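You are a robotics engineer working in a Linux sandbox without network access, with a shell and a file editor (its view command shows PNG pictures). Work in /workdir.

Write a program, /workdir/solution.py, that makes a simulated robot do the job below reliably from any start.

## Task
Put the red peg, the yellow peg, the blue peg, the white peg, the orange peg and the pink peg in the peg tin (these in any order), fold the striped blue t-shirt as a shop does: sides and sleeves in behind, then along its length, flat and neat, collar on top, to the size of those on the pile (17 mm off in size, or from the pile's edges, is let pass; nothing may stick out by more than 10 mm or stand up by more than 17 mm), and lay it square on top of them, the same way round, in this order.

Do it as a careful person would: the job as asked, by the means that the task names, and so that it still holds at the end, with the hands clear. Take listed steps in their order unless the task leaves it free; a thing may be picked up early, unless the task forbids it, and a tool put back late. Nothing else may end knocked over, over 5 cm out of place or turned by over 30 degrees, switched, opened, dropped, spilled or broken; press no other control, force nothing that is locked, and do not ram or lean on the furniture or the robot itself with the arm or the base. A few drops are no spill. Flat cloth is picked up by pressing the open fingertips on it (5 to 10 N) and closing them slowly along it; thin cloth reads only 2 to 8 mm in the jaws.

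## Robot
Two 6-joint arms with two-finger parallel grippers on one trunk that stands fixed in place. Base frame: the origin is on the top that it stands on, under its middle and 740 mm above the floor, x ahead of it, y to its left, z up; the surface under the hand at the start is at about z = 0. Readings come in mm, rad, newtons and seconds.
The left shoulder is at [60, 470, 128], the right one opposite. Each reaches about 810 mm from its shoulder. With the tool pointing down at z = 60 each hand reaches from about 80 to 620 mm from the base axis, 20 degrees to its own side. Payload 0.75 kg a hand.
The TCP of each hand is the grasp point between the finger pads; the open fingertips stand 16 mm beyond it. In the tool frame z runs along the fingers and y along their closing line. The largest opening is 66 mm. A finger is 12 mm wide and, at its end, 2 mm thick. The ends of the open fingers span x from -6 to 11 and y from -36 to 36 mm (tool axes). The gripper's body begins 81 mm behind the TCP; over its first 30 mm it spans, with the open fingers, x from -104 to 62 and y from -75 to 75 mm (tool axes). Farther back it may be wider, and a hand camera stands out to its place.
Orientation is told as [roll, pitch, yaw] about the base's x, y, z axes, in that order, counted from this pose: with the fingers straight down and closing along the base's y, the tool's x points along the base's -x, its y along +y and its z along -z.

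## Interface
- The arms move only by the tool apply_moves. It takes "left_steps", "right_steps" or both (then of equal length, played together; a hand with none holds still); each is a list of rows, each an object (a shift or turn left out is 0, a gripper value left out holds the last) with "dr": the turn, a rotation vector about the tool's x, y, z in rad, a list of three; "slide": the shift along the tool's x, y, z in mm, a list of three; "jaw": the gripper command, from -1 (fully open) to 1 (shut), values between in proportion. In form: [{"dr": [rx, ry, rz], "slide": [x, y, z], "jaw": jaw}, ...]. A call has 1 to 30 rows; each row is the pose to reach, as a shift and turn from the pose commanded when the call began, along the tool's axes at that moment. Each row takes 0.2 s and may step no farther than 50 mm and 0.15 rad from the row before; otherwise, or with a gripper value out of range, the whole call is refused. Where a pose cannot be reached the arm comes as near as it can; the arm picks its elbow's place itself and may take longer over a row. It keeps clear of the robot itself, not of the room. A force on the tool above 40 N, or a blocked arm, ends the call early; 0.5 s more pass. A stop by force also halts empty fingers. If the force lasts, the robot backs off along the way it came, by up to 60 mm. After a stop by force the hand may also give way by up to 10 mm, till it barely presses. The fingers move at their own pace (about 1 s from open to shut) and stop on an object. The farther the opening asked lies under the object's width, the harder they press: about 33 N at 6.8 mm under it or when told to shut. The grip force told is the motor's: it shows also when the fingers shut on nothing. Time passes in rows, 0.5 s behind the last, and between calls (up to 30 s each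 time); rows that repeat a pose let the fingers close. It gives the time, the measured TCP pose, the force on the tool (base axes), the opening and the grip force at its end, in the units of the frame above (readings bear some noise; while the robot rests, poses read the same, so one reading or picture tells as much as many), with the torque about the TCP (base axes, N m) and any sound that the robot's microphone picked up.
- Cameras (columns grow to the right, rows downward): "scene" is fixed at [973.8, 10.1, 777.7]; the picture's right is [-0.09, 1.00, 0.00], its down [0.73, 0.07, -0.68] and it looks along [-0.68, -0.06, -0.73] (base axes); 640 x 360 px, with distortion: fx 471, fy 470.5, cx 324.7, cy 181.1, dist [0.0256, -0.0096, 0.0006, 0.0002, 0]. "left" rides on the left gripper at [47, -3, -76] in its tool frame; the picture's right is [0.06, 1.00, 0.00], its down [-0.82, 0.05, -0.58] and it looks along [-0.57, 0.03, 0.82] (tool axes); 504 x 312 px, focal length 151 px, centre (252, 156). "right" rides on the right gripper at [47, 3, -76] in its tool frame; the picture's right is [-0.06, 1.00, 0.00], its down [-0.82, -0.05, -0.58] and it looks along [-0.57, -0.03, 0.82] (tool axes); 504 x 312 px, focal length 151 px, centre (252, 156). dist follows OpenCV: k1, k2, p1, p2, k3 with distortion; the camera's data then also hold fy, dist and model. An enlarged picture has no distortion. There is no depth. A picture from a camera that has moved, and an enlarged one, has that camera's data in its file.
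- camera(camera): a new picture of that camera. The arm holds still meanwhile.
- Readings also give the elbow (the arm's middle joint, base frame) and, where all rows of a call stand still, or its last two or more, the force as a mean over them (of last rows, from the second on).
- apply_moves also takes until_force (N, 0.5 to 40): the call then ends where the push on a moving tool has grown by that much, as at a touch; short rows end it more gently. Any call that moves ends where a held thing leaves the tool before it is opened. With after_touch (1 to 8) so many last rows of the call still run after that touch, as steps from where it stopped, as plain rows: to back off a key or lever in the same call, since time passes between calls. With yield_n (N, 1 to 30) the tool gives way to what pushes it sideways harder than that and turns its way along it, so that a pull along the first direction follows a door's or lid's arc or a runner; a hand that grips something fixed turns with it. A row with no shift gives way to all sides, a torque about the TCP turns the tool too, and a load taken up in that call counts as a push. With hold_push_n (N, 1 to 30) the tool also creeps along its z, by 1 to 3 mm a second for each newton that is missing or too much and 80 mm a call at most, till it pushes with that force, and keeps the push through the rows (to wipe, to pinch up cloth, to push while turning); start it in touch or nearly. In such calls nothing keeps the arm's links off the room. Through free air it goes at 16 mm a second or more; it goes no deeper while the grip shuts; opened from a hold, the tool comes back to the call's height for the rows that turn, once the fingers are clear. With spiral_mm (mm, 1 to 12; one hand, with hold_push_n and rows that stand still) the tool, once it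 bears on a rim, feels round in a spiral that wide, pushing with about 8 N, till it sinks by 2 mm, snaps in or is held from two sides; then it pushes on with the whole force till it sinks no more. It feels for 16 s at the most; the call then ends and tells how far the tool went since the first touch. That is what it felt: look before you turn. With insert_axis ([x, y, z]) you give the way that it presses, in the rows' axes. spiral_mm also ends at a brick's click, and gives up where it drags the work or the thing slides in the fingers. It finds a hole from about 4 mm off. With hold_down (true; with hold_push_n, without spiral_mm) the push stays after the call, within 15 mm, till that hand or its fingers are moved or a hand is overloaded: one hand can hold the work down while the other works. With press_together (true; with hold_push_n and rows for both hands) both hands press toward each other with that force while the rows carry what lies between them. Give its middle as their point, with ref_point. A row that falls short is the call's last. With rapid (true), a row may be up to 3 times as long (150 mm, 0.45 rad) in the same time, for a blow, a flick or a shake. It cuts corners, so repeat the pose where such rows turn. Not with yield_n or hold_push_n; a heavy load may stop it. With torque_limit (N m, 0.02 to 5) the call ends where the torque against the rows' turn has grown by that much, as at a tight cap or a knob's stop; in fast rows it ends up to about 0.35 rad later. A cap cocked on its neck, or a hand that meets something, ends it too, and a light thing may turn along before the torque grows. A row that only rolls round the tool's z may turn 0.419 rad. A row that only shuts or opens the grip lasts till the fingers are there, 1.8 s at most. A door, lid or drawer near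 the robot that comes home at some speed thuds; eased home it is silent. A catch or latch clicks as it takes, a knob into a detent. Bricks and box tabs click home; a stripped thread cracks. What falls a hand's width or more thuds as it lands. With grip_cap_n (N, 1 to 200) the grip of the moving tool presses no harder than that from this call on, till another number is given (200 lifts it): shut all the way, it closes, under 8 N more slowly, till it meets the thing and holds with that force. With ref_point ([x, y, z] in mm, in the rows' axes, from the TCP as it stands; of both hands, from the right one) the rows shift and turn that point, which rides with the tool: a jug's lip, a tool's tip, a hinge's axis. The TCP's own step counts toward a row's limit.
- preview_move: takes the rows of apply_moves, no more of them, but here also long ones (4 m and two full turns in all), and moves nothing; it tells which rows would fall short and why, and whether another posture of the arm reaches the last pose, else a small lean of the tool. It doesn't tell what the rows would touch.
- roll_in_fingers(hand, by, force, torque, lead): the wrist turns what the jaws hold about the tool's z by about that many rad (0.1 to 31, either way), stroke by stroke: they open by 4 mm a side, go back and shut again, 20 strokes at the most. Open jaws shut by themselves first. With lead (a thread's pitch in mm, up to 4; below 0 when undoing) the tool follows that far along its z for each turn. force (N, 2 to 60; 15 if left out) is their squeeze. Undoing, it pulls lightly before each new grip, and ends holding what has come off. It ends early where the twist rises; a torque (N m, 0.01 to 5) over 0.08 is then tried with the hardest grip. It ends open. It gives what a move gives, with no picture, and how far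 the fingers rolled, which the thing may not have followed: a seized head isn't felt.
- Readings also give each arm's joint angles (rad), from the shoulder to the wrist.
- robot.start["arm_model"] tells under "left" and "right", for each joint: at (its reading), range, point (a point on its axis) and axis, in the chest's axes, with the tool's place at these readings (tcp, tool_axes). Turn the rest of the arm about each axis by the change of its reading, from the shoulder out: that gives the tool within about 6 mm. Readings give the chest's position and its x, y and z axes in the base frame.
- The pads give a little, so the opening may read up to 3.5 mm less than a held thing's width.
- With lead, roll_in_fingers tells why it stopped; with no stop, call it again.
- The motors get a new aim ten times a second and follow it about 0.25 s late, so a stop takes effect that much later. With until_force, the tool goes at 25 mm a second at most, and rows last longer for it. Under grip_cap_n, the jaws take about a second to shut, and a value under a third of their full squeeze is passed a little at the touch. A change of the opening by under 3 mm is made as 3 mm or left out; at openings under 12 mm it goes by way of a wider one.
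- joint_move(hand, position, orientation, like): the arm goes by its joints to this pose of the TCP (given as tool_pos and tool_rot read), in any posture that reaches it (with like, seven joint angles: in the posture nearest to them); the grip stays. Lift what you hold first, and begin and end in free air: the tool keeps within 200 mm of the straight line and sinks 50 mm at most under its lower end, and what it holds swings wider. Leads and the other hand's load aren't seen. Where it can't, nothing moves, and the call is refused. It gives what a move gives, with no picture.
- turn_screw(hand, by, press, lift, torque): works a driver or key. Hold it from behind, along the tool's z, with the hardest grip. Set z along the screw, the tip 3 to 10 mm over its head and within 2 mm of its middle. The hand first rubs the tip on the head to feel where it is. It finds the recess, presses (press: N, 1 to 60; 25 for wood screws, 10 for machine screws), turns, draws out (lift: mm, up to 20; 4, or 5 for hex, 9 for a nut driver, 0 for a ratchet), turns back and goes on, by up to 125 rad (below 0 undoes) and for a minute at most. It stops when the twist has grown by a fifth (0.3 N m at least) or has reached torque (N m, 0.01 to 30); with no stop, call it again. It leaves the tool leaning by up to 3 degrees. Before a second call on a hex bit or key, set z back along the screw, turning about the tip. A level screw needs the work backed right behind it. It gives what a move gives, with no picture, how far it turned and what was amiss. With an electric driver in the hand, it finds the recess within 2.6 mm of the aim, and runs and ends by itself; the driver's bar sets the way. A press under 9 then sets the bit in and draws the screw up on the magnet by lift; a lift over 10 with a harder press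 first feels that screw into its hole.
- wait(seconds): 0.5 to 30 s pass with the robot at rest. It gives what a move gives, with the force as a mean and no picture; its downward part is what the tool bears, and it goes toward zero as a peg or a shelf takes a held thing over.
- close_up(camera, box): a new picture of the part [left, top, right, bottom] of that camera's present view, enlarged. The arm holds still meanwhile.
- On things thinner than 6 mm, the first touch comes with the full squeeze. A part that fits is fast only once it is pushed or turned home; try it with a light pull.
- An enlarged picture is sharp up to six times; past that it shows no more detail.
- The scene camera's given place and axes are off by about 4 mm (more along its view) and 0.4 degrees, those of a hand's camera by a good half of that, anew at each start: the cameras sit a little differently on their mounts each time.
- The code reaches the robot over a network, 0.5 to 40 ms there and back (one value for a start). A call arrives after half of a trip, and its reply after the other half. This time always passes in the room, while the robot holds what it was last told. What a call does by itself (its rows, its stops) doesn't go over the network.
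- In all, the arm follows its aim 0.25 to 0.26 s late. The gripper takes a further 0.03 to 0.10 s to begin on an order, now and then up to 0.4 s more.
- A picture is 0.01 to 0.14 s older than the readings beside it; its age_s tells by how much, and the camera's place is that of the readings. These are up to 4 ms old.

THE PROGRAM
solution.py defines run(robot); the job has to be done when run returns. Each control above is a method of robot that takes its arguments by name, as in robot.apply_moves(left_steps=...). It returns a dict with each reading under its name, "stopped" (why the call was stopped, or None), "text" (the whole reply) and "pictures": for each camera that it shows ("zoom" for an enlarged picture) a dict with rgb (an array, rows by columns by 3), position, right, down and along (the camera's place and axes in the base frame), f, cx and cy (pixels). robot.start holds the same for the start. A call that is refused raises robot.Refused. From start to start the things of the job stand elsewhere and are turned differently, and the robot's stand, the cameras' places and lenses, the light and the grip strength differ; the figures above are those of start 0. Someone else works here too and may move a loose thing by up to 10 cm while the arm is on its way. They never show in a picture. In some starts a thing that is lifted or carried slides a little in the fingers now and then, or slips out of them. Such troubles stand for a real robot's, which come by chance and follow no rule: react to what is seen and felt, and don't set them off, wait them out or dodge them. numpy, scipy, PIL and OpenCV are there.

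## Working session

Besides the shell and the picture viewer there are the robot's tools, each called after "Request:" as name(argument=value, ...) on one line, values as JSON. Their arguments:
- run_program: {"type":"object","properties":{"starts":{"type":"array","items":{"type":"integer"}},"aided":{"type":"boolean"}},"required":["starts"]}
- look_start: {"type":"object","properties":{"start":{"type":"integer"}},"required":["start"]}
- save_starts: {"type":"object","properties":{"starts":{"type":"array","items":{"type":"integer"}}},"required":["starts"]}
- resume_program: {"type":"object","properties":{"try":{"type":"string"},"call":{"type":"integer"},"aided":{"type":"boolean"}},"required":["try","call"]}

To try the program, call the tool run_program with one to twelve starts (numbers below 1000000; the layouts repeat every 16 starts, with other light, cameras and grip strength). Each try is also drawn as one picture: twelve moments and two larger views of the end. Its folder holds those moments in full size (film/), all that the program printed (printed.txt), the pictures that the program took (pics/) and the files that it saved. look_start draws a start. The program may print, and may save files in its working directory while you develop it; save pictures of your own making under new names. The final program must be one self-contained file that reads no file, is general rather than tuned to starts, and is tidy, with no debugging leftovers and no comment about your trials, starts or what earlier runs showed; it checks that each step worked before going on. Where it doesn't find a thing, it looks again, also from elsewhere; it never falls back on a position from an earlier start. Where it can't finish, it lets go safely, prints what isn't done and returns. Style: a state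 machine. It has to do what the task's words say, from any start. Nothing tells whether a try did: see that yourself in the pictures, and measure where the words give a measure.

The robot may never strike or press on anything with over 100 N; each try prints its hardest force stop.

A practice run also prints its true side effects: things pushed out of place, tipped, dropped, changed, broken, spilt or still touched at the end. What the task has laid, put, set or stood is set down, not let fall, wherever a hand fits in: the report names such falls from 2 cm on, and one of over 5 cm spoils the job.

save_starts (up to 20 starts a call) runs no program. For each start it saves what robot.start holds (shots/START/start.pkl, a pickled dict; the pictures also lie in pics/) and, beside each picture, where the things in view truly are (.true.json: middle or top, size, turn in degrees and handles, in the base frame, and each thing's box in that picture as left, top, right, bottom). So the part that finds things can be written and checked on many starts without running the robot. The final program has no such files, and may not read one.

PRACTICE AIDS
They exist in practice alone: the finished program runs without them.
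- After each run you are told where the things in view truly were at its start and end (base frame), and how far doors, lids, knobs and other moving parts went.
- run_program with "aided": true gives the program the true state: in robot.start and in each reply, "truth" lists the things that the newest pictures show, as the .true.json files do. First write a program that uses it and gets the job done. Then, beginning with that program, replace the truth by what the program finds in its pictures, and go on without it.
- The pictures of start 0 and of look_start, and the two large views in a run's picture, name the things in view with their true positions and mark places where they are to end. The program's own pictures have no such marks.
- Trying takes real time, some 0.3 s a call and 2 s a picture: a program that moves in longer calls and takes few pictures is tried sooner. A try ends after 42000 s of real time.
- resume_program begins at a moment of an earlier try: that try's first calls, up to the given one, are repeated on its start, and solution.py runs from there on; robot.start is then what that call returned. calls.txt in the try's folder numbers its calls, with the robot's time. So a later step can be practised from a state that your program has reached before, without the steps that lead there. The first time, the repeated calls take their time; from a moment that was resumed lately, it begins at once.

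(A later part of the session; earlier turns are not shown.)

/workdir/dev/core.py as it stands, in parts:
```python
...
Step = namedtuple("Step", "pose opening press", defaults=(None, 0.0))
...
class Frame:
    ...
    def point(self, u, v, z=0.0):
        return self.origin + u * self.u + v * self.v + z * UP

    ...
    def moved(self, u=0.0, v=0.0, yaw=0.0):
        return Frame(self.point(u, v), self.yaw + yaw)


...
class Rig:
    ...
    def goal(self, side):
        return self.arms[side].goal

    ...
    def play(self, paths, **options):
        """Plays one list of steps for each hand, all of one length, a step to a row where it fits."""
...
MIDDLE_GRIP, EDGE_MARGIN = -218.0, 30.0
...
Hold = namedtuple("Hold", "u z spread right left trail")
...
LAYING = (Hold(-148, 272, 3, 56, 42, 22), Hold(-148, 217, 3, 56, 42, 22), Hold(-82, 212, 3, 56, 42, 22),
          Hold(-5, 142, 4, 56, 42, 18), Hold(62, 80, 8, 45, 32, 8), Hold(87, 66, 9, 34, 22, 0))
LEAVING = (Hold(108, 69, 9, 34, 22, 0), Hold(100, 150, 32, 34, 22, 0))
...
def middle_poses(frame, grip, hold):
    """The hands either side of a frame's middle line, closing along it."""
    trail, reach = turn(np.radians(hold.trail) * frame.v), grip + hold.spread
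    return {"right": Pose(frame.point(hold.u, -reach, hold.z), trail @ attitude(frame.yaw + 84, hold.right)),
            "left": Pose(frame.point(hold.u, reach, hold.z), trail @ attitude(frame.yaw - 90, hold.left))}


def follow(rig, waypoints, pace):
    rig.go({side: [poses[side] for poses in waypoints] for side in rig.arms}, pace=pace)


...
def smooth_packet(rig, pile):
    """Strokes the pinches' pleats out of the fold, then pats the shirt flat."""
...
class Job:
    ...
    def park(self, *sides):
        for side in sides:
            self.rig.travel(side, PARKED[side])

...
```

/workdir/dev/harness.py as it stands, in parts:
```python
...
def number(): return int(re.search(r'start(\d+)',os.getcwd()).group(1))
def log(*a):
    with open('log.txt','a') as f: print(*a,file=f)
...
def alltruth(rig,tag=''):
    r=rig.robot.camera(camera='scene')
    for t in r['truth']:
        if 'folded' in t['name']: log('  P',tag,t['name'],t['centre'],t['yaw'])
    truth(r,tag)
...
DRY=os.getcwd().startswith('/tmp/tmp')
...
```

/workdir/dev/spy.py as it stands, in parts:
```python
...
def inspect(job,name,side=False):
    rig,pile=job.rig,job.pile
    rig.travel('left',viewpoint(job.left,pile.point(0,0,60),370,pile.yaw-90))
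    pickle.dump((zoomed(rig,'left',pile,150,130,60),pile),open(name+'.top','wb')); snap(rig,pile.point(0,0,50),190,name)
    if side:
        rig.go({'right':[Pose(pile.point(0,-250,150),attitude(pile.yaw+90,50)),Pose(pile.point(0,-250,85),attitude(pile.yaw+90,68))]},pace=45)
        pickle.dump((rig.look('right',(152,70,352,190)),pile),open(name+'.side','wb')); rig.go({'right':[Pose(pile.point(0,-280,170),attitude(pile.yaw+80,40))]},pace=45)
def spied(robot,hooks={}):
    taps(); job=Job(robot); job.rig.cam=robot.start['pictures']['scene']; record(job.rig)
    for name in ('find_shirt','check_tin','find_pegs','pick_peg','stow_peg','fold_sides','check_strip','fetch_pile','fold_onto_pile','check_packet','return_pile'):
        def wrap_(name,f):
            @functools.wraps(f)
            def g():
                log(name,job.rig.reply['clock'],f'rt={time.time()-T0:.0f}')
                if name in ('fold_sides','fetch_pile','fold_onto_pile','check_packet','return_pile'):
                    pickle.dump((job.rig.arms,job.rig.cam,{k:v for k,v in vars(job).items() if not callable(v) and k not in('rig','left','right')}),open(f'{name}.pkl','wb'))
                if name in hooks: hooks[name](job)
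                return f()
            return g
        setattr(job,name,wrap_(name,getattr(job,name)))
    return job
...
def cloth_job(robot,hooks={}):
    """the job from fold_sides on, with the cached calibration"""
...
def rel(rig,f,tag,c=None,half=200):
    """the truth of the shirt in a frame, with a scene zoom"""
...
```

View /workdir/dev/m1.png

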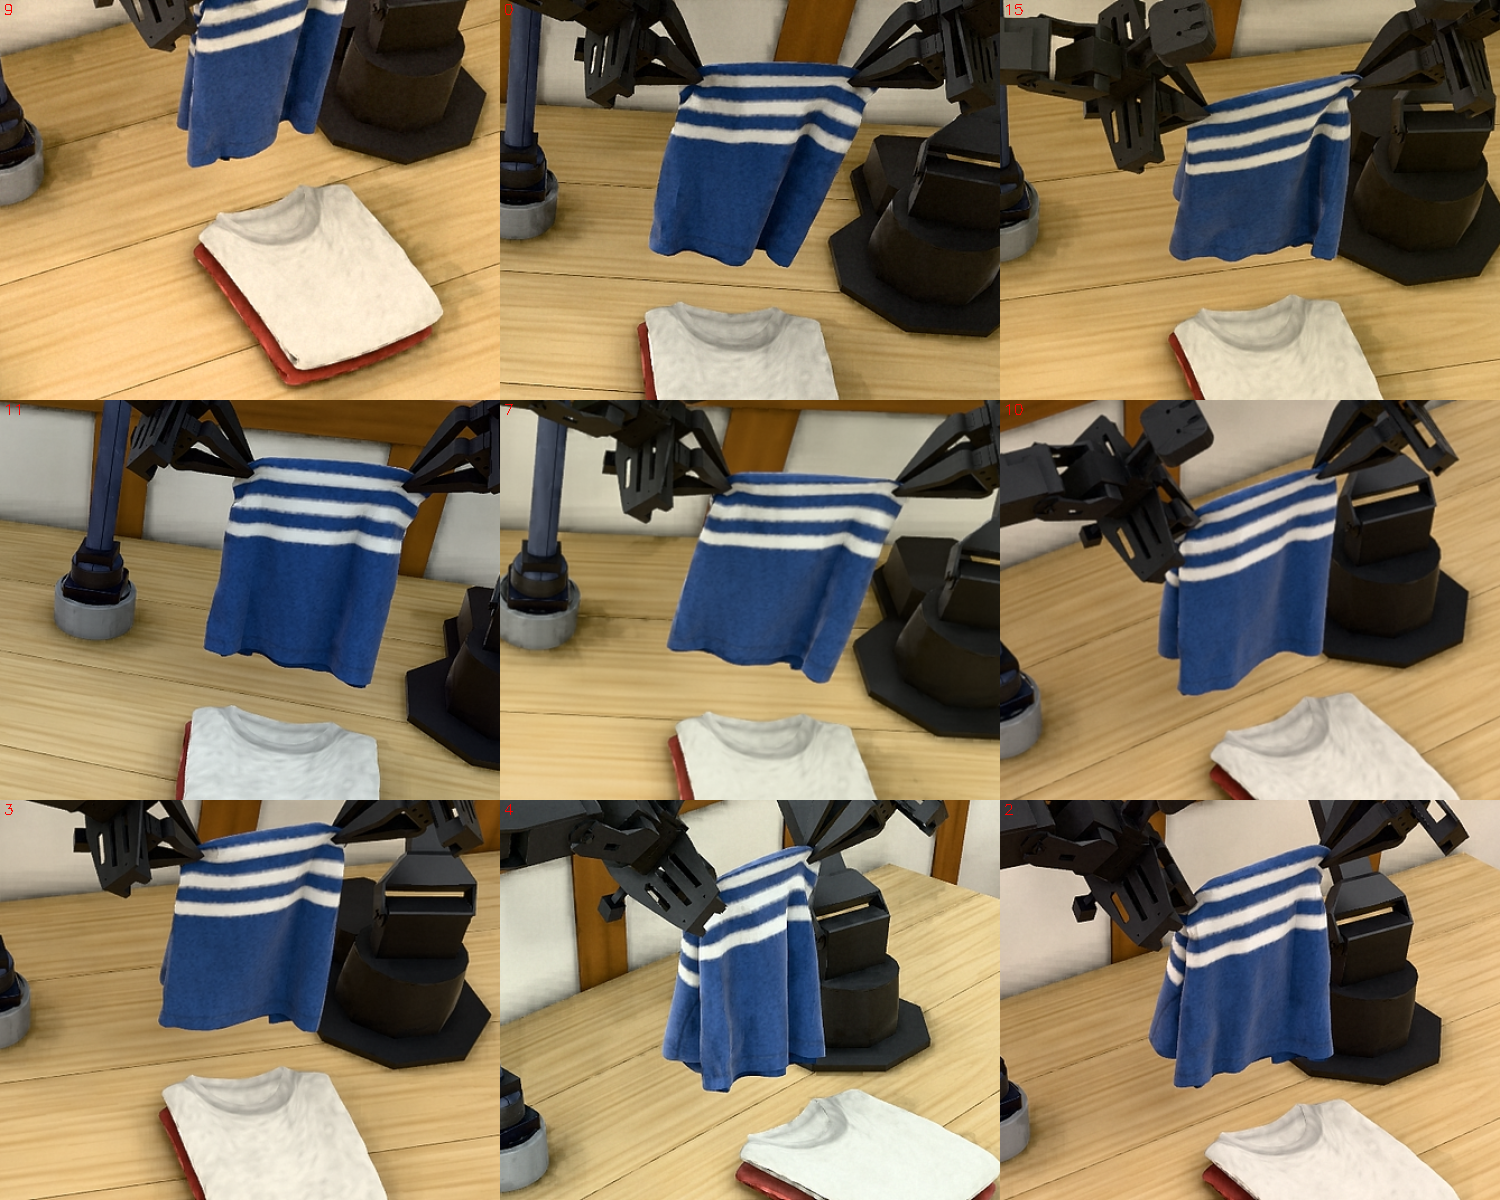

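```bash
cd /workdir/dev && cat > ../solution.py <<'E'
import sys; sys.path.insert(0,'/workdir/dev')
from spy import *
STARTS=[2,3,4,10,7,13,11,5,9,8,12,14]
U=MIDDLE_GRIP
VAR={'A':[(U,20,2,24,20,0),(U-45,100,3,38,30,0),(U-100,180,3,52,40,0),(U-120,255,3,56,42,0)],
     'B':[(U,20,2,26,21,0),(U-8,85,3,56,42,-10),(U-22,170,3,56,42,-15),(U-30,255,3,56,42,-10)],
     'C':[(U,20,2,26,21,0),(U-38,90,3,56,42,-10),(U-100,180,3,56,42,-15),(U-120,255,3,56,42,-10)]}
@guarded
def run(robot):
    var='ABC'[STARTS.index(number())%3]; log('variant',var)
    def see(job,name,side):
        inspect(job,name,side); rel(job.rig,job.pile,name)
    def lay(rig,strip,grip,pile):
        mid=strip.moved(U); rel(rig,mid,'l0',mid.point(0,0,40),260)
        L=[middle_poses(strip,grip,Hold(*h)) for h in VAR[var]]
        for i,w in enumerate((L[:2],L[2:3],L[3:])):
            follow(rig,w,30); rel(rig,mid,f'l{i+1}',mid.point(-60,0,110),220)
        laying, leaving = ([middle_poses(pile.moved(v=-1.0), grip, hold) for hold in holds] for holds in (LAYING, LEAVING))
        follow(rig,laying[:1],30); rel(rig,pile,'hang',pile.point(-148,0,150),200)
        follow(rig,laying[1:],20); rig.play({side: [Step(rig.goal(side), 50.0)] for side in rig.arms}); follow(rig, leaving, 14)
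    core.lay_on_pile=lay
    def smooth(job):
        if not os.path.exists('p3.top'):
            rel(job.rig,job.pile,'p0'); smooth_packet(job.rig,job.pile); job.park('right'); see(job,'p3',True)
    hooks={'check_packet':smooth}
    job=cloth_job(robot,hooks) if DRY else spied(robot,hooks)
    job.run(); alltruth(job.rig,'end')
E
python3 dry.py 2 3 4 2>&1 | tail
```

```text
Done.
2 ok 69 calls 124 s 16 pics /tmp/tmp86io8ub6_start2
Done.
3 ok 69 calls 125 s 16 pics /tmp/tmpxi6xffwj_start3
Done.
4 ok 69 calls 124 s 16 pics /tmp/tmpb2n__5kc_start4
```

Request:
run_program(starts=[2,3,4,10,7,13,11,5,9,8,12,14], aided=true)

```text
start 2: the program ran to its end; ended at 318 s after 207 calls; force stops 0; side effects: none; picture: runs/026_start2/film.png
truly, at the start (base frame, mm): peg middle [560.0, -265.0, 8.0], turned 81.0 degrees; tin top [279.0, -174.0, 4.0], turned 126.0 degrees; peg middle [465.0, -18.0, 8.0], turned -86.0 degrees; peg middle [567.0, -147.0, 8.0], turned 63.0 degrees; peg middle [502.0, -179.0, 8.0], turned 75.0 degrees; peg middle [431.0, -256.0, 8.0], turned -88.0 degrees; peg middle [439.0, -115.0, 8.0], turned 91.0 degrees; striped blue t-shirt middle [334.0, 200.0, 2.0], its own corners (two of the hem, then the upper outer ends) [[565.0, 33.0, 2.0], [566.0, 366.0, 2.0], [219.0, 452.0, 3.0], [219.0, -52.0, 3.0]], the middle of its top edge [131.0, 200.0, 2.0], 100% lying open; peg tin middle [279.0, -174.0, 25.0], turned 126.0 degrees
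truly, at the end (base frame, mm): peg middle [289.0, -166.0, 12.0], turned 126.0 degrees; tin top [279.0, -174.0, 4.0], turned 126.0 degrees; peg middle [272.0, -151.0, 29.0], turned -146.0 degrees; peg middle [285.0, -191.0, 29.0], turned 37.0 degrees; peg middle [264.0, -184.0, 12.0], turned 123.0 degrees; peg middle [241.0, -202.0, 12.0], turned -53.0 degrees; peg middle [314.0, -153.0, 12.0], turned 126.0 degrees; striped blue t-shirt middle [409.0, 601.0, 53.0], its own corners (two of the hem, then the upper outer ends) [[328.0, 537.0, 48.0], [300.0, 606.0, 46.0], [350.0, 588.0, 53.0], [341.0, 623.0, 55.0]], the middle of its top edge [304.0, 569.0, 43.0], 28% lying open; folded cream t-shirt middle [403.0, 598.0, 31.0], turned 108.0 degrees; folded red t-shirt middle [403.0, 593.0, 10.0], turned 110.0 degrees; peg tin middle [279.0, -174.0, 25.0], turned 126.0 degrees
Done.

start 3: the program ran to its end; ended at 317 s after 212 calls; force stops 0; side effects: none; picture: runs/026_start3/film.png
truly, at the start (base frame, mm): peg middle [566.0, -247.0, 8.0], turned -76.0 degrees; tin top [292.0, -224.0, 4.0], turned 122.0 degrees; peg middle [570.0, -87.0, 8.0], turned -101.0 degrees; peg middle [511.0, -267.0, 8.0], turned 86.0 degrees; peg middle [516.0, -79.0, 8.0], turned 103.0 degrees; peg middle [426.0, -243.0, 8.0], turned -91.0 degrees; peg middle [427.0, -23.0, 8.0], turned 80.0 degrees; striped blue t-shirt middle [334.0, 200.0, 2.0], its own corners (two of the hem, then the upper outer ends) [[565.0, 33.0, 2.0], [566.0, 366.0, 2.0], [219.0, 452.0, 3.0], [219.0, -52.0, 3.0]], the middle of its top edge [131.0, 200.0, 2.0], 100% lying open; peg tin middle [292.0, -224.0, 25.0], turned 122.0 degrees
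truly, at the end (base frame, mm): peg middle [271.0, -225.0, 12.0], turned -54.0 degrees; tin top [285.0, -216.0, 4.0], turned 126.0 degrees; peg middle [272.0, -200.0, 29.0], turned -144.0 degrees; peg middle [319.0, -190.0, 12.0], turned 127.0 degrees; peg middle [294.0, -232.0, 29.0], turned 37.0 degrees; peg middle [247.0, -243.0, 12.0], turned -54.0 degrees; peg middle [294.0, -207.0, 12.0], turned 124.0 degrees; striped blue t-shirt middle [397.0, 642.0, 53.0], its own corners (two of the hem, then the upper outer ends) [[339.0, 543.0, 47.0], [305.0, 604.0, 48.0], [358.0, 608.0, 47.0], [332.0, 669.0, 55.0]], the middle of its top edge [303.0, 586.0, 45.0], 27% lying open; folded cream t-shirt middle [390.0, 631.0, 31.0], turned 122.0 degrees; folded red t-shirt middle [390.0, 633.0, 10.0], turned 122.0 degrees; peg tin middle [285.0, -216.0, 25.0], turned 126.0 degrees
Done.

start 4: the program ran to its end; ended at 303 s after 201 calls; force stops 0; side effects: none; picture: runs/026_start4/film.png
truly, at the start (base frame, mm): peg middle [558.0, -262.0, 8.0], turned 71.0 degrees; tin top [201.0, -198.0, 4.0], turned 83.0 degrees; peg middle [564.0, -126.0, 8.0], turned -116.0 degrees; peg middle [385.0, -116.0, 8.0], turned 99.0 degrees; peg middle [525.0, -28.0, 8.0], turned 93.0 degrees; peg middle [412.0, -292.0, 8.0], turned -109.0 degrees; peg middle [460.0, -41.0, 8.0], turned 93.0 degrees; striped blue t-shirt middle [334.0, 200.0, 2.0], its own corners (two of the hem, then the upper outer ends) [[565.0, 33.0, 2.0], [566.0, 366.0, 2.0], [219.0, 452.0, 3.0], [219.0, -52.0, 3.0]], the middle of its top edge [131.0, 200.0, 2.0], 100% lying open; peg tin middle [201.0, -198.0, 25.0], turned 83.0 degrees
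truly, at the end (base frame, mm): peg middle [187.0, -196.0, 12.0], turned 82.0 degrees; tin top [201.0, -198.0, 4.0], turned 83.0 degrees; peg middle [201.0, -217.0, 29.0], turned 173.0 degrees; peg middle [245.0, -202.0, 12.0], turned 84.0 degrees; peg middle [207.0, -181.0, 29.0], turned -6.0 degrees; peg middle [161.0, -193.0, 12.0], turned -96.0 degrees; peg middle [216.0, -200.0, 12.0], turned 83.0 degrees; striped blue t-shirt middle [375.0, 612.0, 52.0], its own corners (two of the hem, then the upper outer ends) [[291.0, 545.0, 54.0], [269.0, 620.0, 51.0], [330.0, 591.0, 47.0], [304.0, 636.0, 57.0]], the middle of its top edge [266.0, 599.0, 50.0], 28% lying open; folded cream t-shirt middle [363.0, 618.0, 31.0], turned 98.0 degrees; folded red t-shirt middle [359.0, 607.0, 10.0], turned 98.0 degrees; peg tin middle [201.0, -198.0, 25.0], turned 83.0 degrees
Done.

start 10: the program ran to its end; ended at 303 s after 199 calls; force stops 0; side effects: none; picture: runs/026_start10/film.png
truly, at the start (base frame, mm): peg middle [565.0, -211.0, 8.0], turned 87.0 degrees; tin top [200.0, -184.0, 4.0], turned 89.0 degrees; peg middle [546.0, -28.0, 8.0], turned 98.0 degrees; peg middle [505.0, -253.0, 8.0], turned 81.0 degrees; peg middle [525.0, -141.0, 8.0], turned 88.0 degrees; peg middle [338.0, -148.0, 8.0], turned -105.0 degrees; peg middle [446.0, -47.0, 8.0], turned 68.0 degrees; striped blue t-shirt middle [334.0, 200.0, 2.0], its own corners (two of the hem, then the upper outer ends) [[565.0, 33.0, 2.0], [566.0, 366.0, 2.0], [219.0, 452.0, 3.0], [219.0, -52.0, 3.0]], the middle of its top edge [131.0, 200.0, 2.0], 100% lying open; peg tin middle [200.0, -184.0, 25.0], turned 89.0 degrees
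truly, at the end (base frame, mm): peg middle [184.0, -184.0, 12.0], turned 92.0 degrees; tin top [200.0, -184.0, 4.0], turned 89.0 degrees; peg middle [198.0, -163.0, 29.0], turned 1.0 degrees; peg middle [243.0, -185.0, 12.0], turned 89.0 degrees; peg middle [214.0, -185.0, 12.0], turned 94.0 degrees; peg middle [155.0, -184.0, 12.0], turned -91.0 degrees; peg middle [198.0, -202.0, 29.0], turned -1.0 degrees; striped blue t-shirt middle [420.0, 577.0, 54.0], its own corners (two of the hem, then the upper outer ends) [[350.0, 527.0, 44.0], [313.0, 612.0, 46.0], [368.0, 567.0, 48.0], [375.0, 625.0, 56.0]], the middle of its top edge [304.0, 566.0, 43.0], 28% lying open; folded cream t-shirt middle [413.0, 576.0, 31.0], turned 95.0 degrees; folded red t-shirt middle [408.0, 568.0, 10.0], turned 95.0 degrees; peg tin middle [200.0, -184.0, 25.0], turned 89.0 degrees
Done.

start 7: the program ran to its end; ended at 308 s after 206 calls; force stops 0; side effects: none; picture: runs/026_start7/film.png
truly, at the start (base frame, mm): peg middle [627.0, -329.0, 8.0], turned 77.0 degrees; tin top [334.0, -294.0, 4.0], turned 100.0 degrees; peg middle [604.0, -167.0, 8.0], turned -83.0 degrees; peg middle [576.0, -376.0, 8.0], turned 84.0 degrees; peg middle [456.0, -167.0, 8.0], turned 93.0 degrees; peg middle [525.0, -332.0, 8.0], turned 97.0 degrees; peg middle [512.0, -174.0, 8.0], turned 109.0 degrees; striped blue t-shirt middle [384.0, 100.0, 2.0], its own corners (two of the hem, then the upper outer ends) [[615.0, -67.0, 2.0], [616.0, 266.0, 2.0], [269.0, 352.0, 3.0], [269.0, -152.0, 3.0]], the middle of its top edge [181.0, 100.0, 2.0], 100% lying open; peg tin middle [334.0, -294.0, 25.0], turned 100.0 degrees
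truly, at the end (base frame, mm): peg middle [335.0, -312.0, 29.0], turned 9.0 degrees; tin top [334.0, -294.0, 4.0], turned 100.0 degrees; peg middle [325.0, -274.0, 29.0], turned -170.0 degrees; peg middle [317.0, -298.0, 12.0], turned 97.0 degrees; peg middle [375.0, -288.0, 12.0], turned 99.0 degrees; peg middle [289.0, -302.0, 12.0], turned 99.0 degrees; peg middle [346.0, -292.0, 12.0], turned 98.0 degrees; striped blue t-shirt middle [489.0, 472.0, 53.0], its own corners (two of the hem, then the upper outer ends) [[386.0, 412.0, 48.0], [380.0, 497.0, 50.0], [431.0, 475.0, 56.0], [438.0, 524.0, 55.0]], the middle of its top edge [383.0, 456.0, 49.0], 27% lying open; folded cream t-shirt middle [482.0, 475.0, 31.0], turned 95.0 degrees; peg tin middle [334.0, -294.0, 25.0], turned 100.0 degrees; folded red t-shirt middle [477.0, 468.0, 10.0], turned 94.0 degrees
Done.

start 13: the program ran to its end; ended at 329 s after 214 calls; force stops 0; side effects: none; picture: runs/026_start13/film.png
truly, at the start (base frame, mm): peg middle [611.0, -312.0, 8.0], turned 79.0 degrees; tin top [357.0, -237.0, 4.0], turned 78.0 degrees; peg middle [536.0, -67.0, 8.0], turned -113.0 degrees; peg middle [562.0, -327.0, 8.0], turned 84.0 degrees; peg middle [624.0, -85.0, 8.0], turned 70.0 degrees; peg middle [571.0, -206.0, 8.0], turned -116.0 degrees; peg middle [485.0, -77.0, 8.0], turned 92.0 degrees; striped blue t-shirt middle [407.0, 142.0, 2.0], its own corners (two of the hem, then the upper outer ends) [[642.0, -20.0, 2.0], [635.0, 313.0, 2.0], [288.0, 392.0, 2.0], [297.0, -113.0, 3.0]], the middle of its top edge [204.0, 138.0, 2.0], 100% lying open; peg tin middle [357.0, -237.0, 25.0], turned 78.0 degrees
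truly, at the end (base frame, mm): peg middle [397.0, -245.0, 12.0], turned 79.0 degrees; tin top [357.0, -237.0, 4.0], turned 78.0 degrees; peg middle [350.0, -254.0, 29.0], turned 170.0 degrees; peg middle [312.0, -227.0, 12.0], turned 78.0 degrees; peg middle [361.0, -214.0, 29.0], turned -11.0 degrees; peg middle [339.0, -233.0, 12.0], turned -101.0 degrees; peg middle [369.0, -239.0, 12.0], turned 78.0 degrees; striped blue t-shirt middle [424.0, 574.0, 53.0], its own corners (two of the hem, then the upper outer ends) [[333.0, 519.0, 56.0], [318.0, 574.0, 48.0], [366.0, 565.0, 52.0], [367.0, 617.0, 55.0]], the middle of its top edge [323.0, 529.0, 53.0], 27% lying open; folded cream t-shirt middle [414.0, 571.0, 31.0], turned 105.0 degrees; folded red t-shirt middle [410.0, 561.0, 10.0], turned 104.0 degrees; peg tin middle [357.0, -237.0, 25.0], turned 78.0 degrees
Done.

start 11: the program ran to its end; ended at 302 s after 206 calls; force stops 0; side effects: none; picture: runs/026_start11/film.png
truly, at the start (base frame, mm): peg middle [548.0, -251.0, 8.0], turned -93.0 degrees; tin top [293.0, -233.0, 4.0], turned 61.0 degrees; peg middle [555.0, -116.0, 8.0], turned -101.0 degrees; peg middle [501.0, -251.0, 8.0], turned 81.0 degrees; peg middle [507.0, -151.0, 8.0], turned 97.0 degrees; peg middle [450.0, -288.0, 8.0], turned -87.0 degrees; peg middle [392.0, -59.0, 8.0], turned 69.0 degrees; striped blue t-shirt middle [334.0, 200.0, 2.0], its own corners (two of the hem, then the upper outer ends) [[565.0, 33.0, 2.0], [565.0, 366.0, 2.0], [219.0, 452.0, 3.0], [219.0, -52.0, 3.0]], the middle of its top edge [131.0, 200.0, 2.0], 100% lying open; peg tin middle [293.0, -233.0, 25.0], turned 61.0 degrees
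truly, at the end (base frame, mm): peg middle [306.0, -242.0, 12.0], turned -116.0 degrees; tin top [293.0, -233.0, 4.0], turned 61.0 degrees; peg middle [303.0, -216.0, 29.0], turned 151.0 degrees; peg middle [332.0, -254.0, 12.0], turned 61.0 degrees; peg middle [285.0, -248.0, 29.0], turned -29.0 degrees; peg middle [257.0, -213.0, 12.0], turned -117.0 degrees; peg middle [282.0, -225.0, 12.0], turned 62.0 degrees; striped blue t-shirt middle [326.0, 600.0, 52.0], its own corners (two of the hem, then the upper outer ends) [[222.0, 554.0, 50.0], [232.0, 650.0, 50.0], [279.0, 581.0, 46.0], [247.0, 608.0, 48.0]], the middle of its top edge [222.0, 616.0, 46.0], 29% lying open; folded cream t-shirt middle [320.0, 613.0, 31.0], turned 82.0 degrees; folded red t-shirt middle [309.0, 611.0, 10.0], turned 84.0 degrees; peg tin middle [293.0, -233.0, 25.0], turned 61.0 degrees
check_packet: the shirt reaches [-4.0, 0.0, 22.0, -4.0] mm beyond the pile's edges
check_packet: the shirt reaches [-4.0, 0.0, 22.0, -4.0] mm beyond the pile's edges
Not done: lay the folded shirt square on the pile

start 5: the program ran to its end; ended at 288 s after 197 calls; force stops 0; side effects: none; picture: runs/026_start5/film.png
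truly, at the start (base frame, mm): peg middle [620.0, -318.0, 8.0], turned 88.0 degrees; tin top [282.0, -254.0, 4.0], turned 125.0 degrees; peg middle [591.0, -67.0, 8.0], turned -79.0 degrees; peg middle [612.0, -221.0, 8.0], turned 79.0 degrees; peg middle [546.0, -176.0, 8.0], turned 90.0 degrees; peg middle [430.0, -209.0, 8.0], turned -89.0 degrees; peg middle [462.0, -67.0, 8.0], turned 143.0 degrees; striped blue t-shirt middle [384.0, 150.0, 2.0], its own corners (two of the hem, then the upper outer ends) [[615.0, -17.0, 2.0], [616.0, 316.0, 2.0], [269.0, 402.0, 3.0], [269.0, -102.0, 3.0]], the middle of its top edge [181.0, 150.0, 2.0], 100% lying open; peg tin middle [282.0, -254.0, 25.0], turned 125.0 degrees
truly, at the end (base frame, mm): peg middle [291.0, -246.0, 12.0], turned 124.0 degrees; tin top [282.0, -254.0, 4.0], turned 125.0 degrees; peg middle [288.0, -225.0, 29.0], turned -145.0 degrees; peg middle [290.0, -271.0, 29.0], turned 35.0 degrees; peg middle [315.0, -231.0, 12.0], turned 127.0 degrees; peg middle [241.0, -279.0, 12.0], turned -55.0 degrees; peg middle [266.0, -265.0, 12.0], turned -55.0 degrees; striped blue t-shirt middle [365.0, 575.0, 53.0], its own corners (two of the hem, then the upper outer ends) [[261.0, 595.0, 53.0], [286.0, 661.0, 50.0], [314.0, 604.0, 46.0], [363.0, 644.0, 57.0]], the middle of its top edge [264.0, 614.0, 49.0], 28% lying open; folded cream t-shirt middle [360.0, 579.0, 31.0], turned 64.0 degrees; peg tin middle [282.0, -254.0, 25.0], turned 125.0 degrees; folded red t-shirt middle [349.0, 574.0, 10.0], turned 63.0 degrees
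Done.

start 9: the program ran to its end; ended at 335 s after 221 calls; force stops 0; side effects: none; picture: runs/026_start9/film.png
truly, at the start (base frame, mm): peg middle [638.0, -274.0, 8.0], turned 95.0 degrees; tin top [250.0, -209.0, 4.0], turned 102.0 degrees; peg middle [586.0, -67.0, 8.0], turned -85.0 degrees; peg middle [581.0, -333.0, 8.0], turned 106.0 degrees; peg middle [572.0, -211.0, 8.0], turned 106.0 degrees; peg middle [397.0, -257.0, 8.0], turned -74.0 degrees; peg middle [428.0, -152.0, 8.0], turned 81.0 degrees; striped blue t-shirt middle [367.0, 137.0, 2.0], its own corners (two of the hem, then the upper outer ends) [[598.0, -26.0, 7.0], [598.0, 304.0, 2.0], [252.0, 389.0, 2.0], [253.0, -116.0, 3.0]], the middle of its top edge [164.0, 137.0, 2.0], 100% lying open; peg tin middle [250.0, -209.0, 25.0], turned 102.0 degrees
truly, at the end (base frame, mm): peg middle [252.0, -229.0, 29.0], turned 12.0 degrees; tin top [250.0, -209.0, 4.0], turned 102.0 degrees; peg middle [262.0, -185.0, 29.0], turned -167.0 degrees; peg middle [236.0, -210.0, 12.0], turned -78.0 degrees; peg middle [265.0, -206.0, 12.0], turned 101.0 degrees; peg middle [208.0, -221.0, 12.0], turned -78.0 degrees; peg middle [292.0, -201.0, 12.0], turned 102.0 degrees; striped blue t-shirt middle [422.0, 564.0, 53.0], its own corners (two of the hem, then the upper outer ends) [[353.0, 488.0, 47.0], [303.0, 558.0, 49.0], [362.0, 541.0, 47.0], [360.0, 594.0, 55.0]], the middle of its top edge [339.0, 494.0, 44.0], 28% lying open; folded cream t-shirt middle [414.0, 562.0, 31.0], turned 121.0 degrees; folded red t-shirt middle [414.0, 560.0, 10.0], turned 120.0 degrees; peg tin middle [250.0, -209.0, 25.0], turned 102.0 degrees
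pick_peg: the red peg was not caught
Done.

start 8: the program ran to its end; ended at 309 s after 205 calls; force stops 0; side effects: none; picture: runs/026_start8/film.png
truly, at the start (base frame, mm): peg middle [578.0, -233.0, 8.0], turned -96.0 degrees; tin top [223.0, -184.0, 4.0], turned 65.0 degrees; peg middle [573.0, -118.0, 8.0], turned 10.0 degrees; peg middle [514.0, -232.0, 8.0], turned 73.0 degrees; peg middle [383.0, -81.0, 8.0], turned 101.0 degrees; peg middle [366.0, -192.0, 8.0], turned -80.0 degrees; peg middle [479.0, -96.0, 8.0], turned 62.0 degrees; striped blue t-shirt middle [334.0, 200.0, 2.0], its own corners (two of the hem, then the upper outer ends) [[565.0, 33.0, 2.0], [566.0, 366.0, 2.0], [219.0, 452.0, 3.0], [219.0, -52.0, 3.0]], the middle of its top edge [131.0, 200.0, 2.0], 100% lying open; peg tin middle [223.0, -184.0, 25.0], turned 65.0 degrees
truly, at the end (base frame, mm): peg middle [214.0, -200.0, 29.0], turned 155.0 degrees; tin top [223.0, -184.0, 4.0], turned 65.0 degrees; peg middle [244.0, -172.0, 29.0], turned -26.0 degrees; peg middle [212.0, -178.0, 12.0], turned 65.0 degrees; peg middle [265.0, -201.0, 12.0], turned 65.0 degrees; peg middle [186.0, -165.0, 12.0], turned -115.0 degrees; peg middle [240.0, -190.0, 12.0], turned 65.0 degrees; striped blue t-shirt middle [381.0, 612.0, 53.0], its own corners (two of the hem, then the upper outer ends) [[297.0, 555.0, 50.0], [286.0, 596.0, 49.0], [318.0, 606.0, 54.0], [327.0, 656.0, 55.0]], the middle of its top edge [278.0, 569.0, 44.0], 27% lying open; folded cream t-shirt middle [374.0, 610.0, 31.0], turned 107.0 degrees; folded red t-shirt middle [371.0, 601.0, 10.0], turned 106.0 degrees; peg tin middle [223.0, -184.0, 25.0], turned 65.0 degrees
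Done.

start 12: the program ran to its end; ended at 315 s after 208 calls; force stops 0; side effects: none; picture: runs/026_start12/film.png
truly, at the start (base frame, mm): peg middle [578.0, -381.0, 8.0], turned 97.0 degrees; tin top [244.0, -294.0, 4.0], turned 93.0 degrees; peg middle [569.0, -241.0, 8.0], turned -92.0 degrees; peg middle [377.0, -272.0, 8.0], turned 120.0 degrees; peg middle [512.0, -274.0, 8.0], turned 120.0 degrees; peg middle [462.0, -386.0, 8.0], turned -113.0 degrees; peg middle [406.0, -155.0, 8.0], turned 101.0 degrees; striped blue t-shirt middle [334.0, 100.0, 2.0], its own corners (two of the hem, then the upper outer ends) [[565.0, -67.0, 2.0], [566.0, 266.0, 2.0], [219.0, 352.0, 3.0], [219.0, -152.0, 3.0]], the middle of its top edge [131.0, 100.0, 2.0], 100% lying open; folded cream t-shirt middle [354.0, 540.0, 31.0], turned 106.0 degrees; peg tin middle [244.0, -294.0, 25.0], turned 93.0 degrees; folded red t-shirt middle [345.0, 529.0, 10.0], turned 104.0 degrees
truly, at the end (base frame, mm): peg middle [243.0, -316.0, 29.0], turned 3.0 degrees; tin top [244.0, -294.0, 4.0], turned 93.0 degrees; peg middle [241.0, -275.0, 29.0], turned -178.0 degrees; peg middle [199.0, -299.0, 12.0], turned 91.0 degrees; peg middle [257.0, -292.0, 12.0], turned -87.0 degrees; peg middle [285.0, -294.0, 12.0], turned -87.0 degrees; peg middle [227.0, -296.0, 12.0], turned 91.0 degrees; striped blue t-shirt middle [361.0, 548.0, 53.0], its own corners (two of the hem, then the upper outer ends) [[273.0, 481.0, 46.0], [260.0, 547.0, 48.0], [306.0, 528.0, 46.0], [307.0, 590.0, 55.0]], the middle of its top edge [257.0, 512.0, 43.0], 28% lying open; peg tin middle [244.0, -294.0, 25.0], turned 93.0 degrees; folded cream t-shirt middle [352.0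, 540.0, 31.0], turned 105.0 degrees; folded red t-shirt middle [349.0, 537.0, 10.0], turned 105.0 degrees
Done.

start 14: the program ran to its end; ended at 308 s after 205 calls; force stops 0; side effects: none; picture: runs/026_start14/film.png
truly, at the start (base frame, mm): peg middle [586.0, -254.0, 8.0], turned 96.0 degrees; tin top [265.0, -208.0, 4.0], turned 89.0 degrees; peg middle [555.0, -113.0, 8.0], turned -105.0 degrees; peg middle [407.0, -143.0, 8.0], turned 89.0 degrees; peg middle [504.0, -50.0, 8.0], turned 85.0 degrees; peg middle [469.0, -235.0, 8.0], turned -108.0 degrees; peg middle [446.0, -15.0, 8.0], turned 87.0 degrees; striped blue t-shirt middle [334.0, 200.0, 2.0], its own corners (two of the hem, then the upper outer ends) [[565.0, 33.0, 2.0], [565.0, 366.0, 2.0], [219.0, 452.0, 3.0], [219.0, -52.0, 3.0]], the middle of its top edge [131.0, 200.0, 2.0], 100% lying open; peg tin middle [265.0, -208.0, 25.0], turned 89.0 degrees
truly, at the end (base frame, mm): peg middle [249.0, -209.0, 12.0], turned 89.0 degrees; tin top [265.0, -208.0, 4.0], turned 89.0 degrees; peg middle [264.0, -187.0, 29.0], turned 179.0 degrees; peg middle [307.0, -208.0, 12.0], turned 91.0 degrees; peg middle [265.0, -229.0, 29.0], turned -1.0 degrees; peg middle [221.0, -210.0, 12.0], turned -91.0 degrees; peg middle [279.0, -206.0, 12.0], turned 89.0 degrees; striped blue t-shirt middle [465.0, 593.0, 53.0], its own corners (two of the hem, then the upper outer ends) [[371.0, 540.0, 51.0], [362.0, 609.0, 48.0], [416.0, 592.0, 47.0], [396.0, 614.0, 55.0]], the middle of its top edge [357.0, 587.0, 47.0], 28% lying open; folded cream t-shirt middle [455.0, 595.0, 31.0], turned 93.0 degrees; folded red t-shirt middle [448.0, 588.0, 10.0], turned 92.0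 degrees; peg tin middle [265.0, -208.0, 25.0], turned 89.0 degrees
Done.
```

```bash
cd /workdir/dev; ls; ls parts; wc -l parts/*; cat parts/65_fold.py
```

```text
__pycache__
build.py
cache
cal1.py
cal12.pkl
cal15.pkl
cal2.py
cal28.pkl
cal3.py
cal7.pkl
core.py
data.py
dry.py
dry2.py
exp23.py
hang.py
harness.py
kin.py
lib0.py
m.png
m0.png
m1.png
mont.py
ortho.py
ov.py
parts
reg.py
sag.py
shots.py
sides.py
spy.py
strips.py
sub.py
t1.py
t10.py
t2.py
t3.py
t4.py
t5.py
t6.py
t7.py
t8.py
t9.py
tab.py
tmpl.py
top.py
tops.py
vw.py
10_head.py
20_arm.py
30_view.py
40_shirt.py
45_things.py
50_survey.py
52_pegs.py
55_pile.py
60_strip.py
65_fold.py
80_job.py
   84 parts/10_head.py
  231 parts/20_arm.py
  104 parts/30_view.py
   96 parts/40_shirt.py
  146 parts/45_things.py
   42 parts/50_survey.py
   69 parts/52_pegs.py
   86 parts/55_pile.py
   65 parts/60_strip.py
  124 parts/65_fold.py
  303 parts/80_job.py
 1350 total


# ---------------------------------------------------------------- folding

SIDE_GRIPS = {"right": -403.0, "left": -22.0}       # where along the shirt each hand lifts its right fold
STRIP_WIDTHS = {"right": 177.0, "left": 181.0}
MIDDLE_GRIP, EDGE_MARGIN = -218.0, 30.0
LEAST_GRIP = 59.0       # from the middle line; any nearer and the two hands are in each other's way

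# How the hands hold the strip by its middle: their place along it and their height, how much farther apart
# each is than at the pinch, the right and the left hand's inward lean, and how far the fingers trail backward.
Hold = namedtuple("Hold", "u z spread right left trail")
PINCHED = Hold(MIDDLE_GRIP, 6, 0, 24, 20, 0)
LIFTING = (Hold(MIDDLE_GRIP, 20, 2, 24, 20, 0), Hold(MIDDLE_GRIP - 15, 130, 3, 40, 31, 8),
           Hold(MIDDLE_GRIP - 30, 240, 3, 56, 42, 16))
LAYING = (Hold(-148, 272, 3, 56, 42, 22), Hold(-148, 217, 3, 56, 42, 22), Hold(-82, 212, 3, 56, 42, 22),
          Hold(-5, 142, 4, 56, 42, 18), Hold(62, 80, 8, 45, 32, 8), Hold(87, 66, 9, 34, 22, 0))
LEAVING = (Hold(108, 69, 9, 34, 22, 0), Hold(100, 150, 32, 34, 22, 0))
CLOTH_WIDTHS = (1.2, 12.0)      # what the jaws read on cloth
PINCH_PRESS, PAT_PRESS, STROKE_PRESS = 7.0, 7.0, 3.0
TRUNK_CLEARANCE = 105.0


def pinch_pose(arm, point, yaw):
    """The most upright pose within reach that pinches across this bearing."""
    options = sorted(((spin / 12) ** 2 + (lean / 35) ** 2, spin, lean)
                     for spin in np.arange(-45.0, 46.0, 3.0) for lean in np.arange(-50.0, 51.0, 2.0))
    for _, spin, lean in options:
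        pose = Pose(point, attitude(yaw + spin, lean))
        if arm.stretch(pose) <= MOST_STRETCH and (pose.p - HAND * pose.R[:, 2])[0] > TRUNK_CLEARANCE:
            return pose
    raise Trouble(f"the shirt is out of the {arm.side} hand's reach")


def pinch(rig, poses, opening):
    """Presses the open fingertips on the cloth and closes them along it."""
    rig.go({side: [Step(raised(pose, 70), opening)] for side, pose in poses.items()}, pace=45)
    rig.go({side: [raised(pose, 12)] * 2 for side, pose in poses.items()}, pace=20)
    for side, pose in poses.items():
        rig.arms[side].trim[:2] += 0.8 * (pose.p - rig.pose(side).p)[:2]
    rig.play({side: [Step(raised(pose, 5))] + [Step(pose, None, PINCH_PRESS * share) for share in (0, 0.5, 1, 1)]
              for side, pose in poses.items()})
    rig.play({side: [Step(pose, opening * (0.8 - 0.2 * i), PINCH_PRESS + i % 2 - 0.5) for i in range(5)]
              + [Step(pose, None, PINCH_PRESS / 2)] for side, pose in poses.items()})


def holds_cloth(rig):
    return all(CLOTH_WIDTHS[0] < rig.width(side) < CLOTH_WIDTHS[1] for side in rig.arms)


def let_go(rig, sides, opening, rise=80.0):
    rig.play({side: [Step(rig.goal(side), opening)] for side in sides})
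    rig.go({side: [raised(rig.goal(side), rise)] for side in sides})


def lay_strip(rig, poses, place):
    """Lifts the shirt by its right fold and lays it down in a Z: left side, then the front over both sides."""
    attitudes, tension = {"right": attitude(place.yaw), "left": attitude(place.yaw, 44)}, {"right": -2.0, "left": 2.0}

    def route(side, way):
        width = STRIP_WIDTHS[side]
        short, fold = 180.0 - width, 17.0 - width / 2
        points = {"up": [(-95 - short, 280), (-115 - short, 362 - short / 2)] + [(-115 - short, 362 - short / 2)] * 2,
                  "over": [(v - short, z - short / 2) for v, z in ((-105, 338), (-60, 320), (-20, 285))]
                  + [(fold + width + 9, width + 4)],
                  "back": [(fold + 72, 75), (fold + 18, 22), (fold, 12)]}[way]
        return [Pose(place.point(SIDE_GRIPS[side] + tension[side], v, z), attitudes[side]) for v, z in points]

    rig.go({side: [raised(pose, 10), Pose(pose.p + tension[side] * place.u + 10 * place.v + 107 * UP, pose.R)]
            for side, pose in poses.items()})
    for way, pace in (("up", 30), ("over", 22), ("back", 22)):
        rig.go({side: route(side, way) for side in poses}, pace=pace)


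def middle_poses(frame, grip, hold):
    """The hands either side of a frame's middle line, closing along it."""
    trail, reach = turn(np.radians(hold.trail) * frame.v), grip + hold.spread
    return {"right": Pose(frame.point(hold.u, -reach, hold.z), trail @ attitude(frame.yaw + 84, hold.right)),
            "left": Pose(frame.point(hold.u, reach, hold.z), trail @ attitude(frame.yaw - 90, hold.left))}


def follow(rig, waypoints, pace):
    rig.go({side: [poses[side] for poses in waypoints] for side in rig.arms}, pace=pace)


def lay_on_pile(rig, strip, grip, pile):
    """Lifts the strip by its middle, so that it hangs in half, and draws it over the pile's edge onto its top."""
    lifting = [middle_poses(strip, grip, hold) for hold in LIFTING]
    laying, leaving = ([middle_poses(pile.moved(v=-1.0), grip, hold) for hold in holds] for holds in (LAYING, LEAVING))
    follow(rig, lifting + laying[:1], 30)
    follow(rig, laying[1:], 20)
    rig.play({side: [Step(rig.goal(side), 50.0)] for side in rig.arms})
    follow(rig, leaving, 14)


def pat(rig, spots, opening):
    """Presses the open fingertips of both hands on the cloth, at one pair of poses after another."""
    def steps(pose):
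        return ([Step(raised(pose, 35), opening), Step(raised(pose, 8))]
                + [Step(pose, None, PAT_PRESS * share) for share in (0, 0.5, 1, 1)] + [Step(raised(pose, z)) for z in (12, 35)])

    follow(rig, [{side: Step(raised(pose, 60), opening) for side, pose in spots[0].items()}], 45)
    rig.play({side: [step for poses in spots for step in steps(poses[side])] for side in rig.arms})


def crease_sides(rig, strip):
    """Presses both long folds from the hem to the shoulders, so that they keep their place while the strip hangs."""
    holds = [Hold(u, 7, 0, np.interp(u, (-400, -30), (11, 25)), 21, 0) for u in np.linspace(-34, -388, 6)]
    spots = [middle_poses(strip.frame, strip.width / 2 - 10, hold) for hold in holds]
    pat(rig, spots, 36.0)
    follow(rig, [{side: raised(pose, 150) for side, pose in spots[-1].items()}], 45)


def smooth_packet(rig, pile):
    """Strokes the pinches' pleats out of the fold, then pats the shirt flat."""
    inner, outer = (middle_poses(pile, reach, Hold(76, 60, 0, 26, 22, 0)) for reach in (61.0, 73.0))
    follow(rig, [{side: Step(raised(pose, 40), 36.0) for side, pose in inner.items()}] * 2, 30)
    rig.play({side: [Step(raised(inner[side], 8)), Step(inner[side])]
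              + [Step(blend(inner[side], outer[side], t), None, STROKE_PRESS) for t in (0, 0, 0, 0.33, 0.67, 1, 1)]
              + [Step(raised(outer[side], z)) for z in (12, 26, 40)] for side in rig.arms})
    spots = [middle_poses(pile, reach, Hold(u, 58, 0, lean, lean - 3, 0))
             for u, reach, lean in ((64, 70, 24), (-8, 70, 24), (-8, 30, 43), (64, 30, 43))]
    pat(rig, spots, FULL_OPENING)
    follow(rig, [middle_poses(pile, 90, Hold(76, 170, 0, 30, 26, 0))], 45)
```

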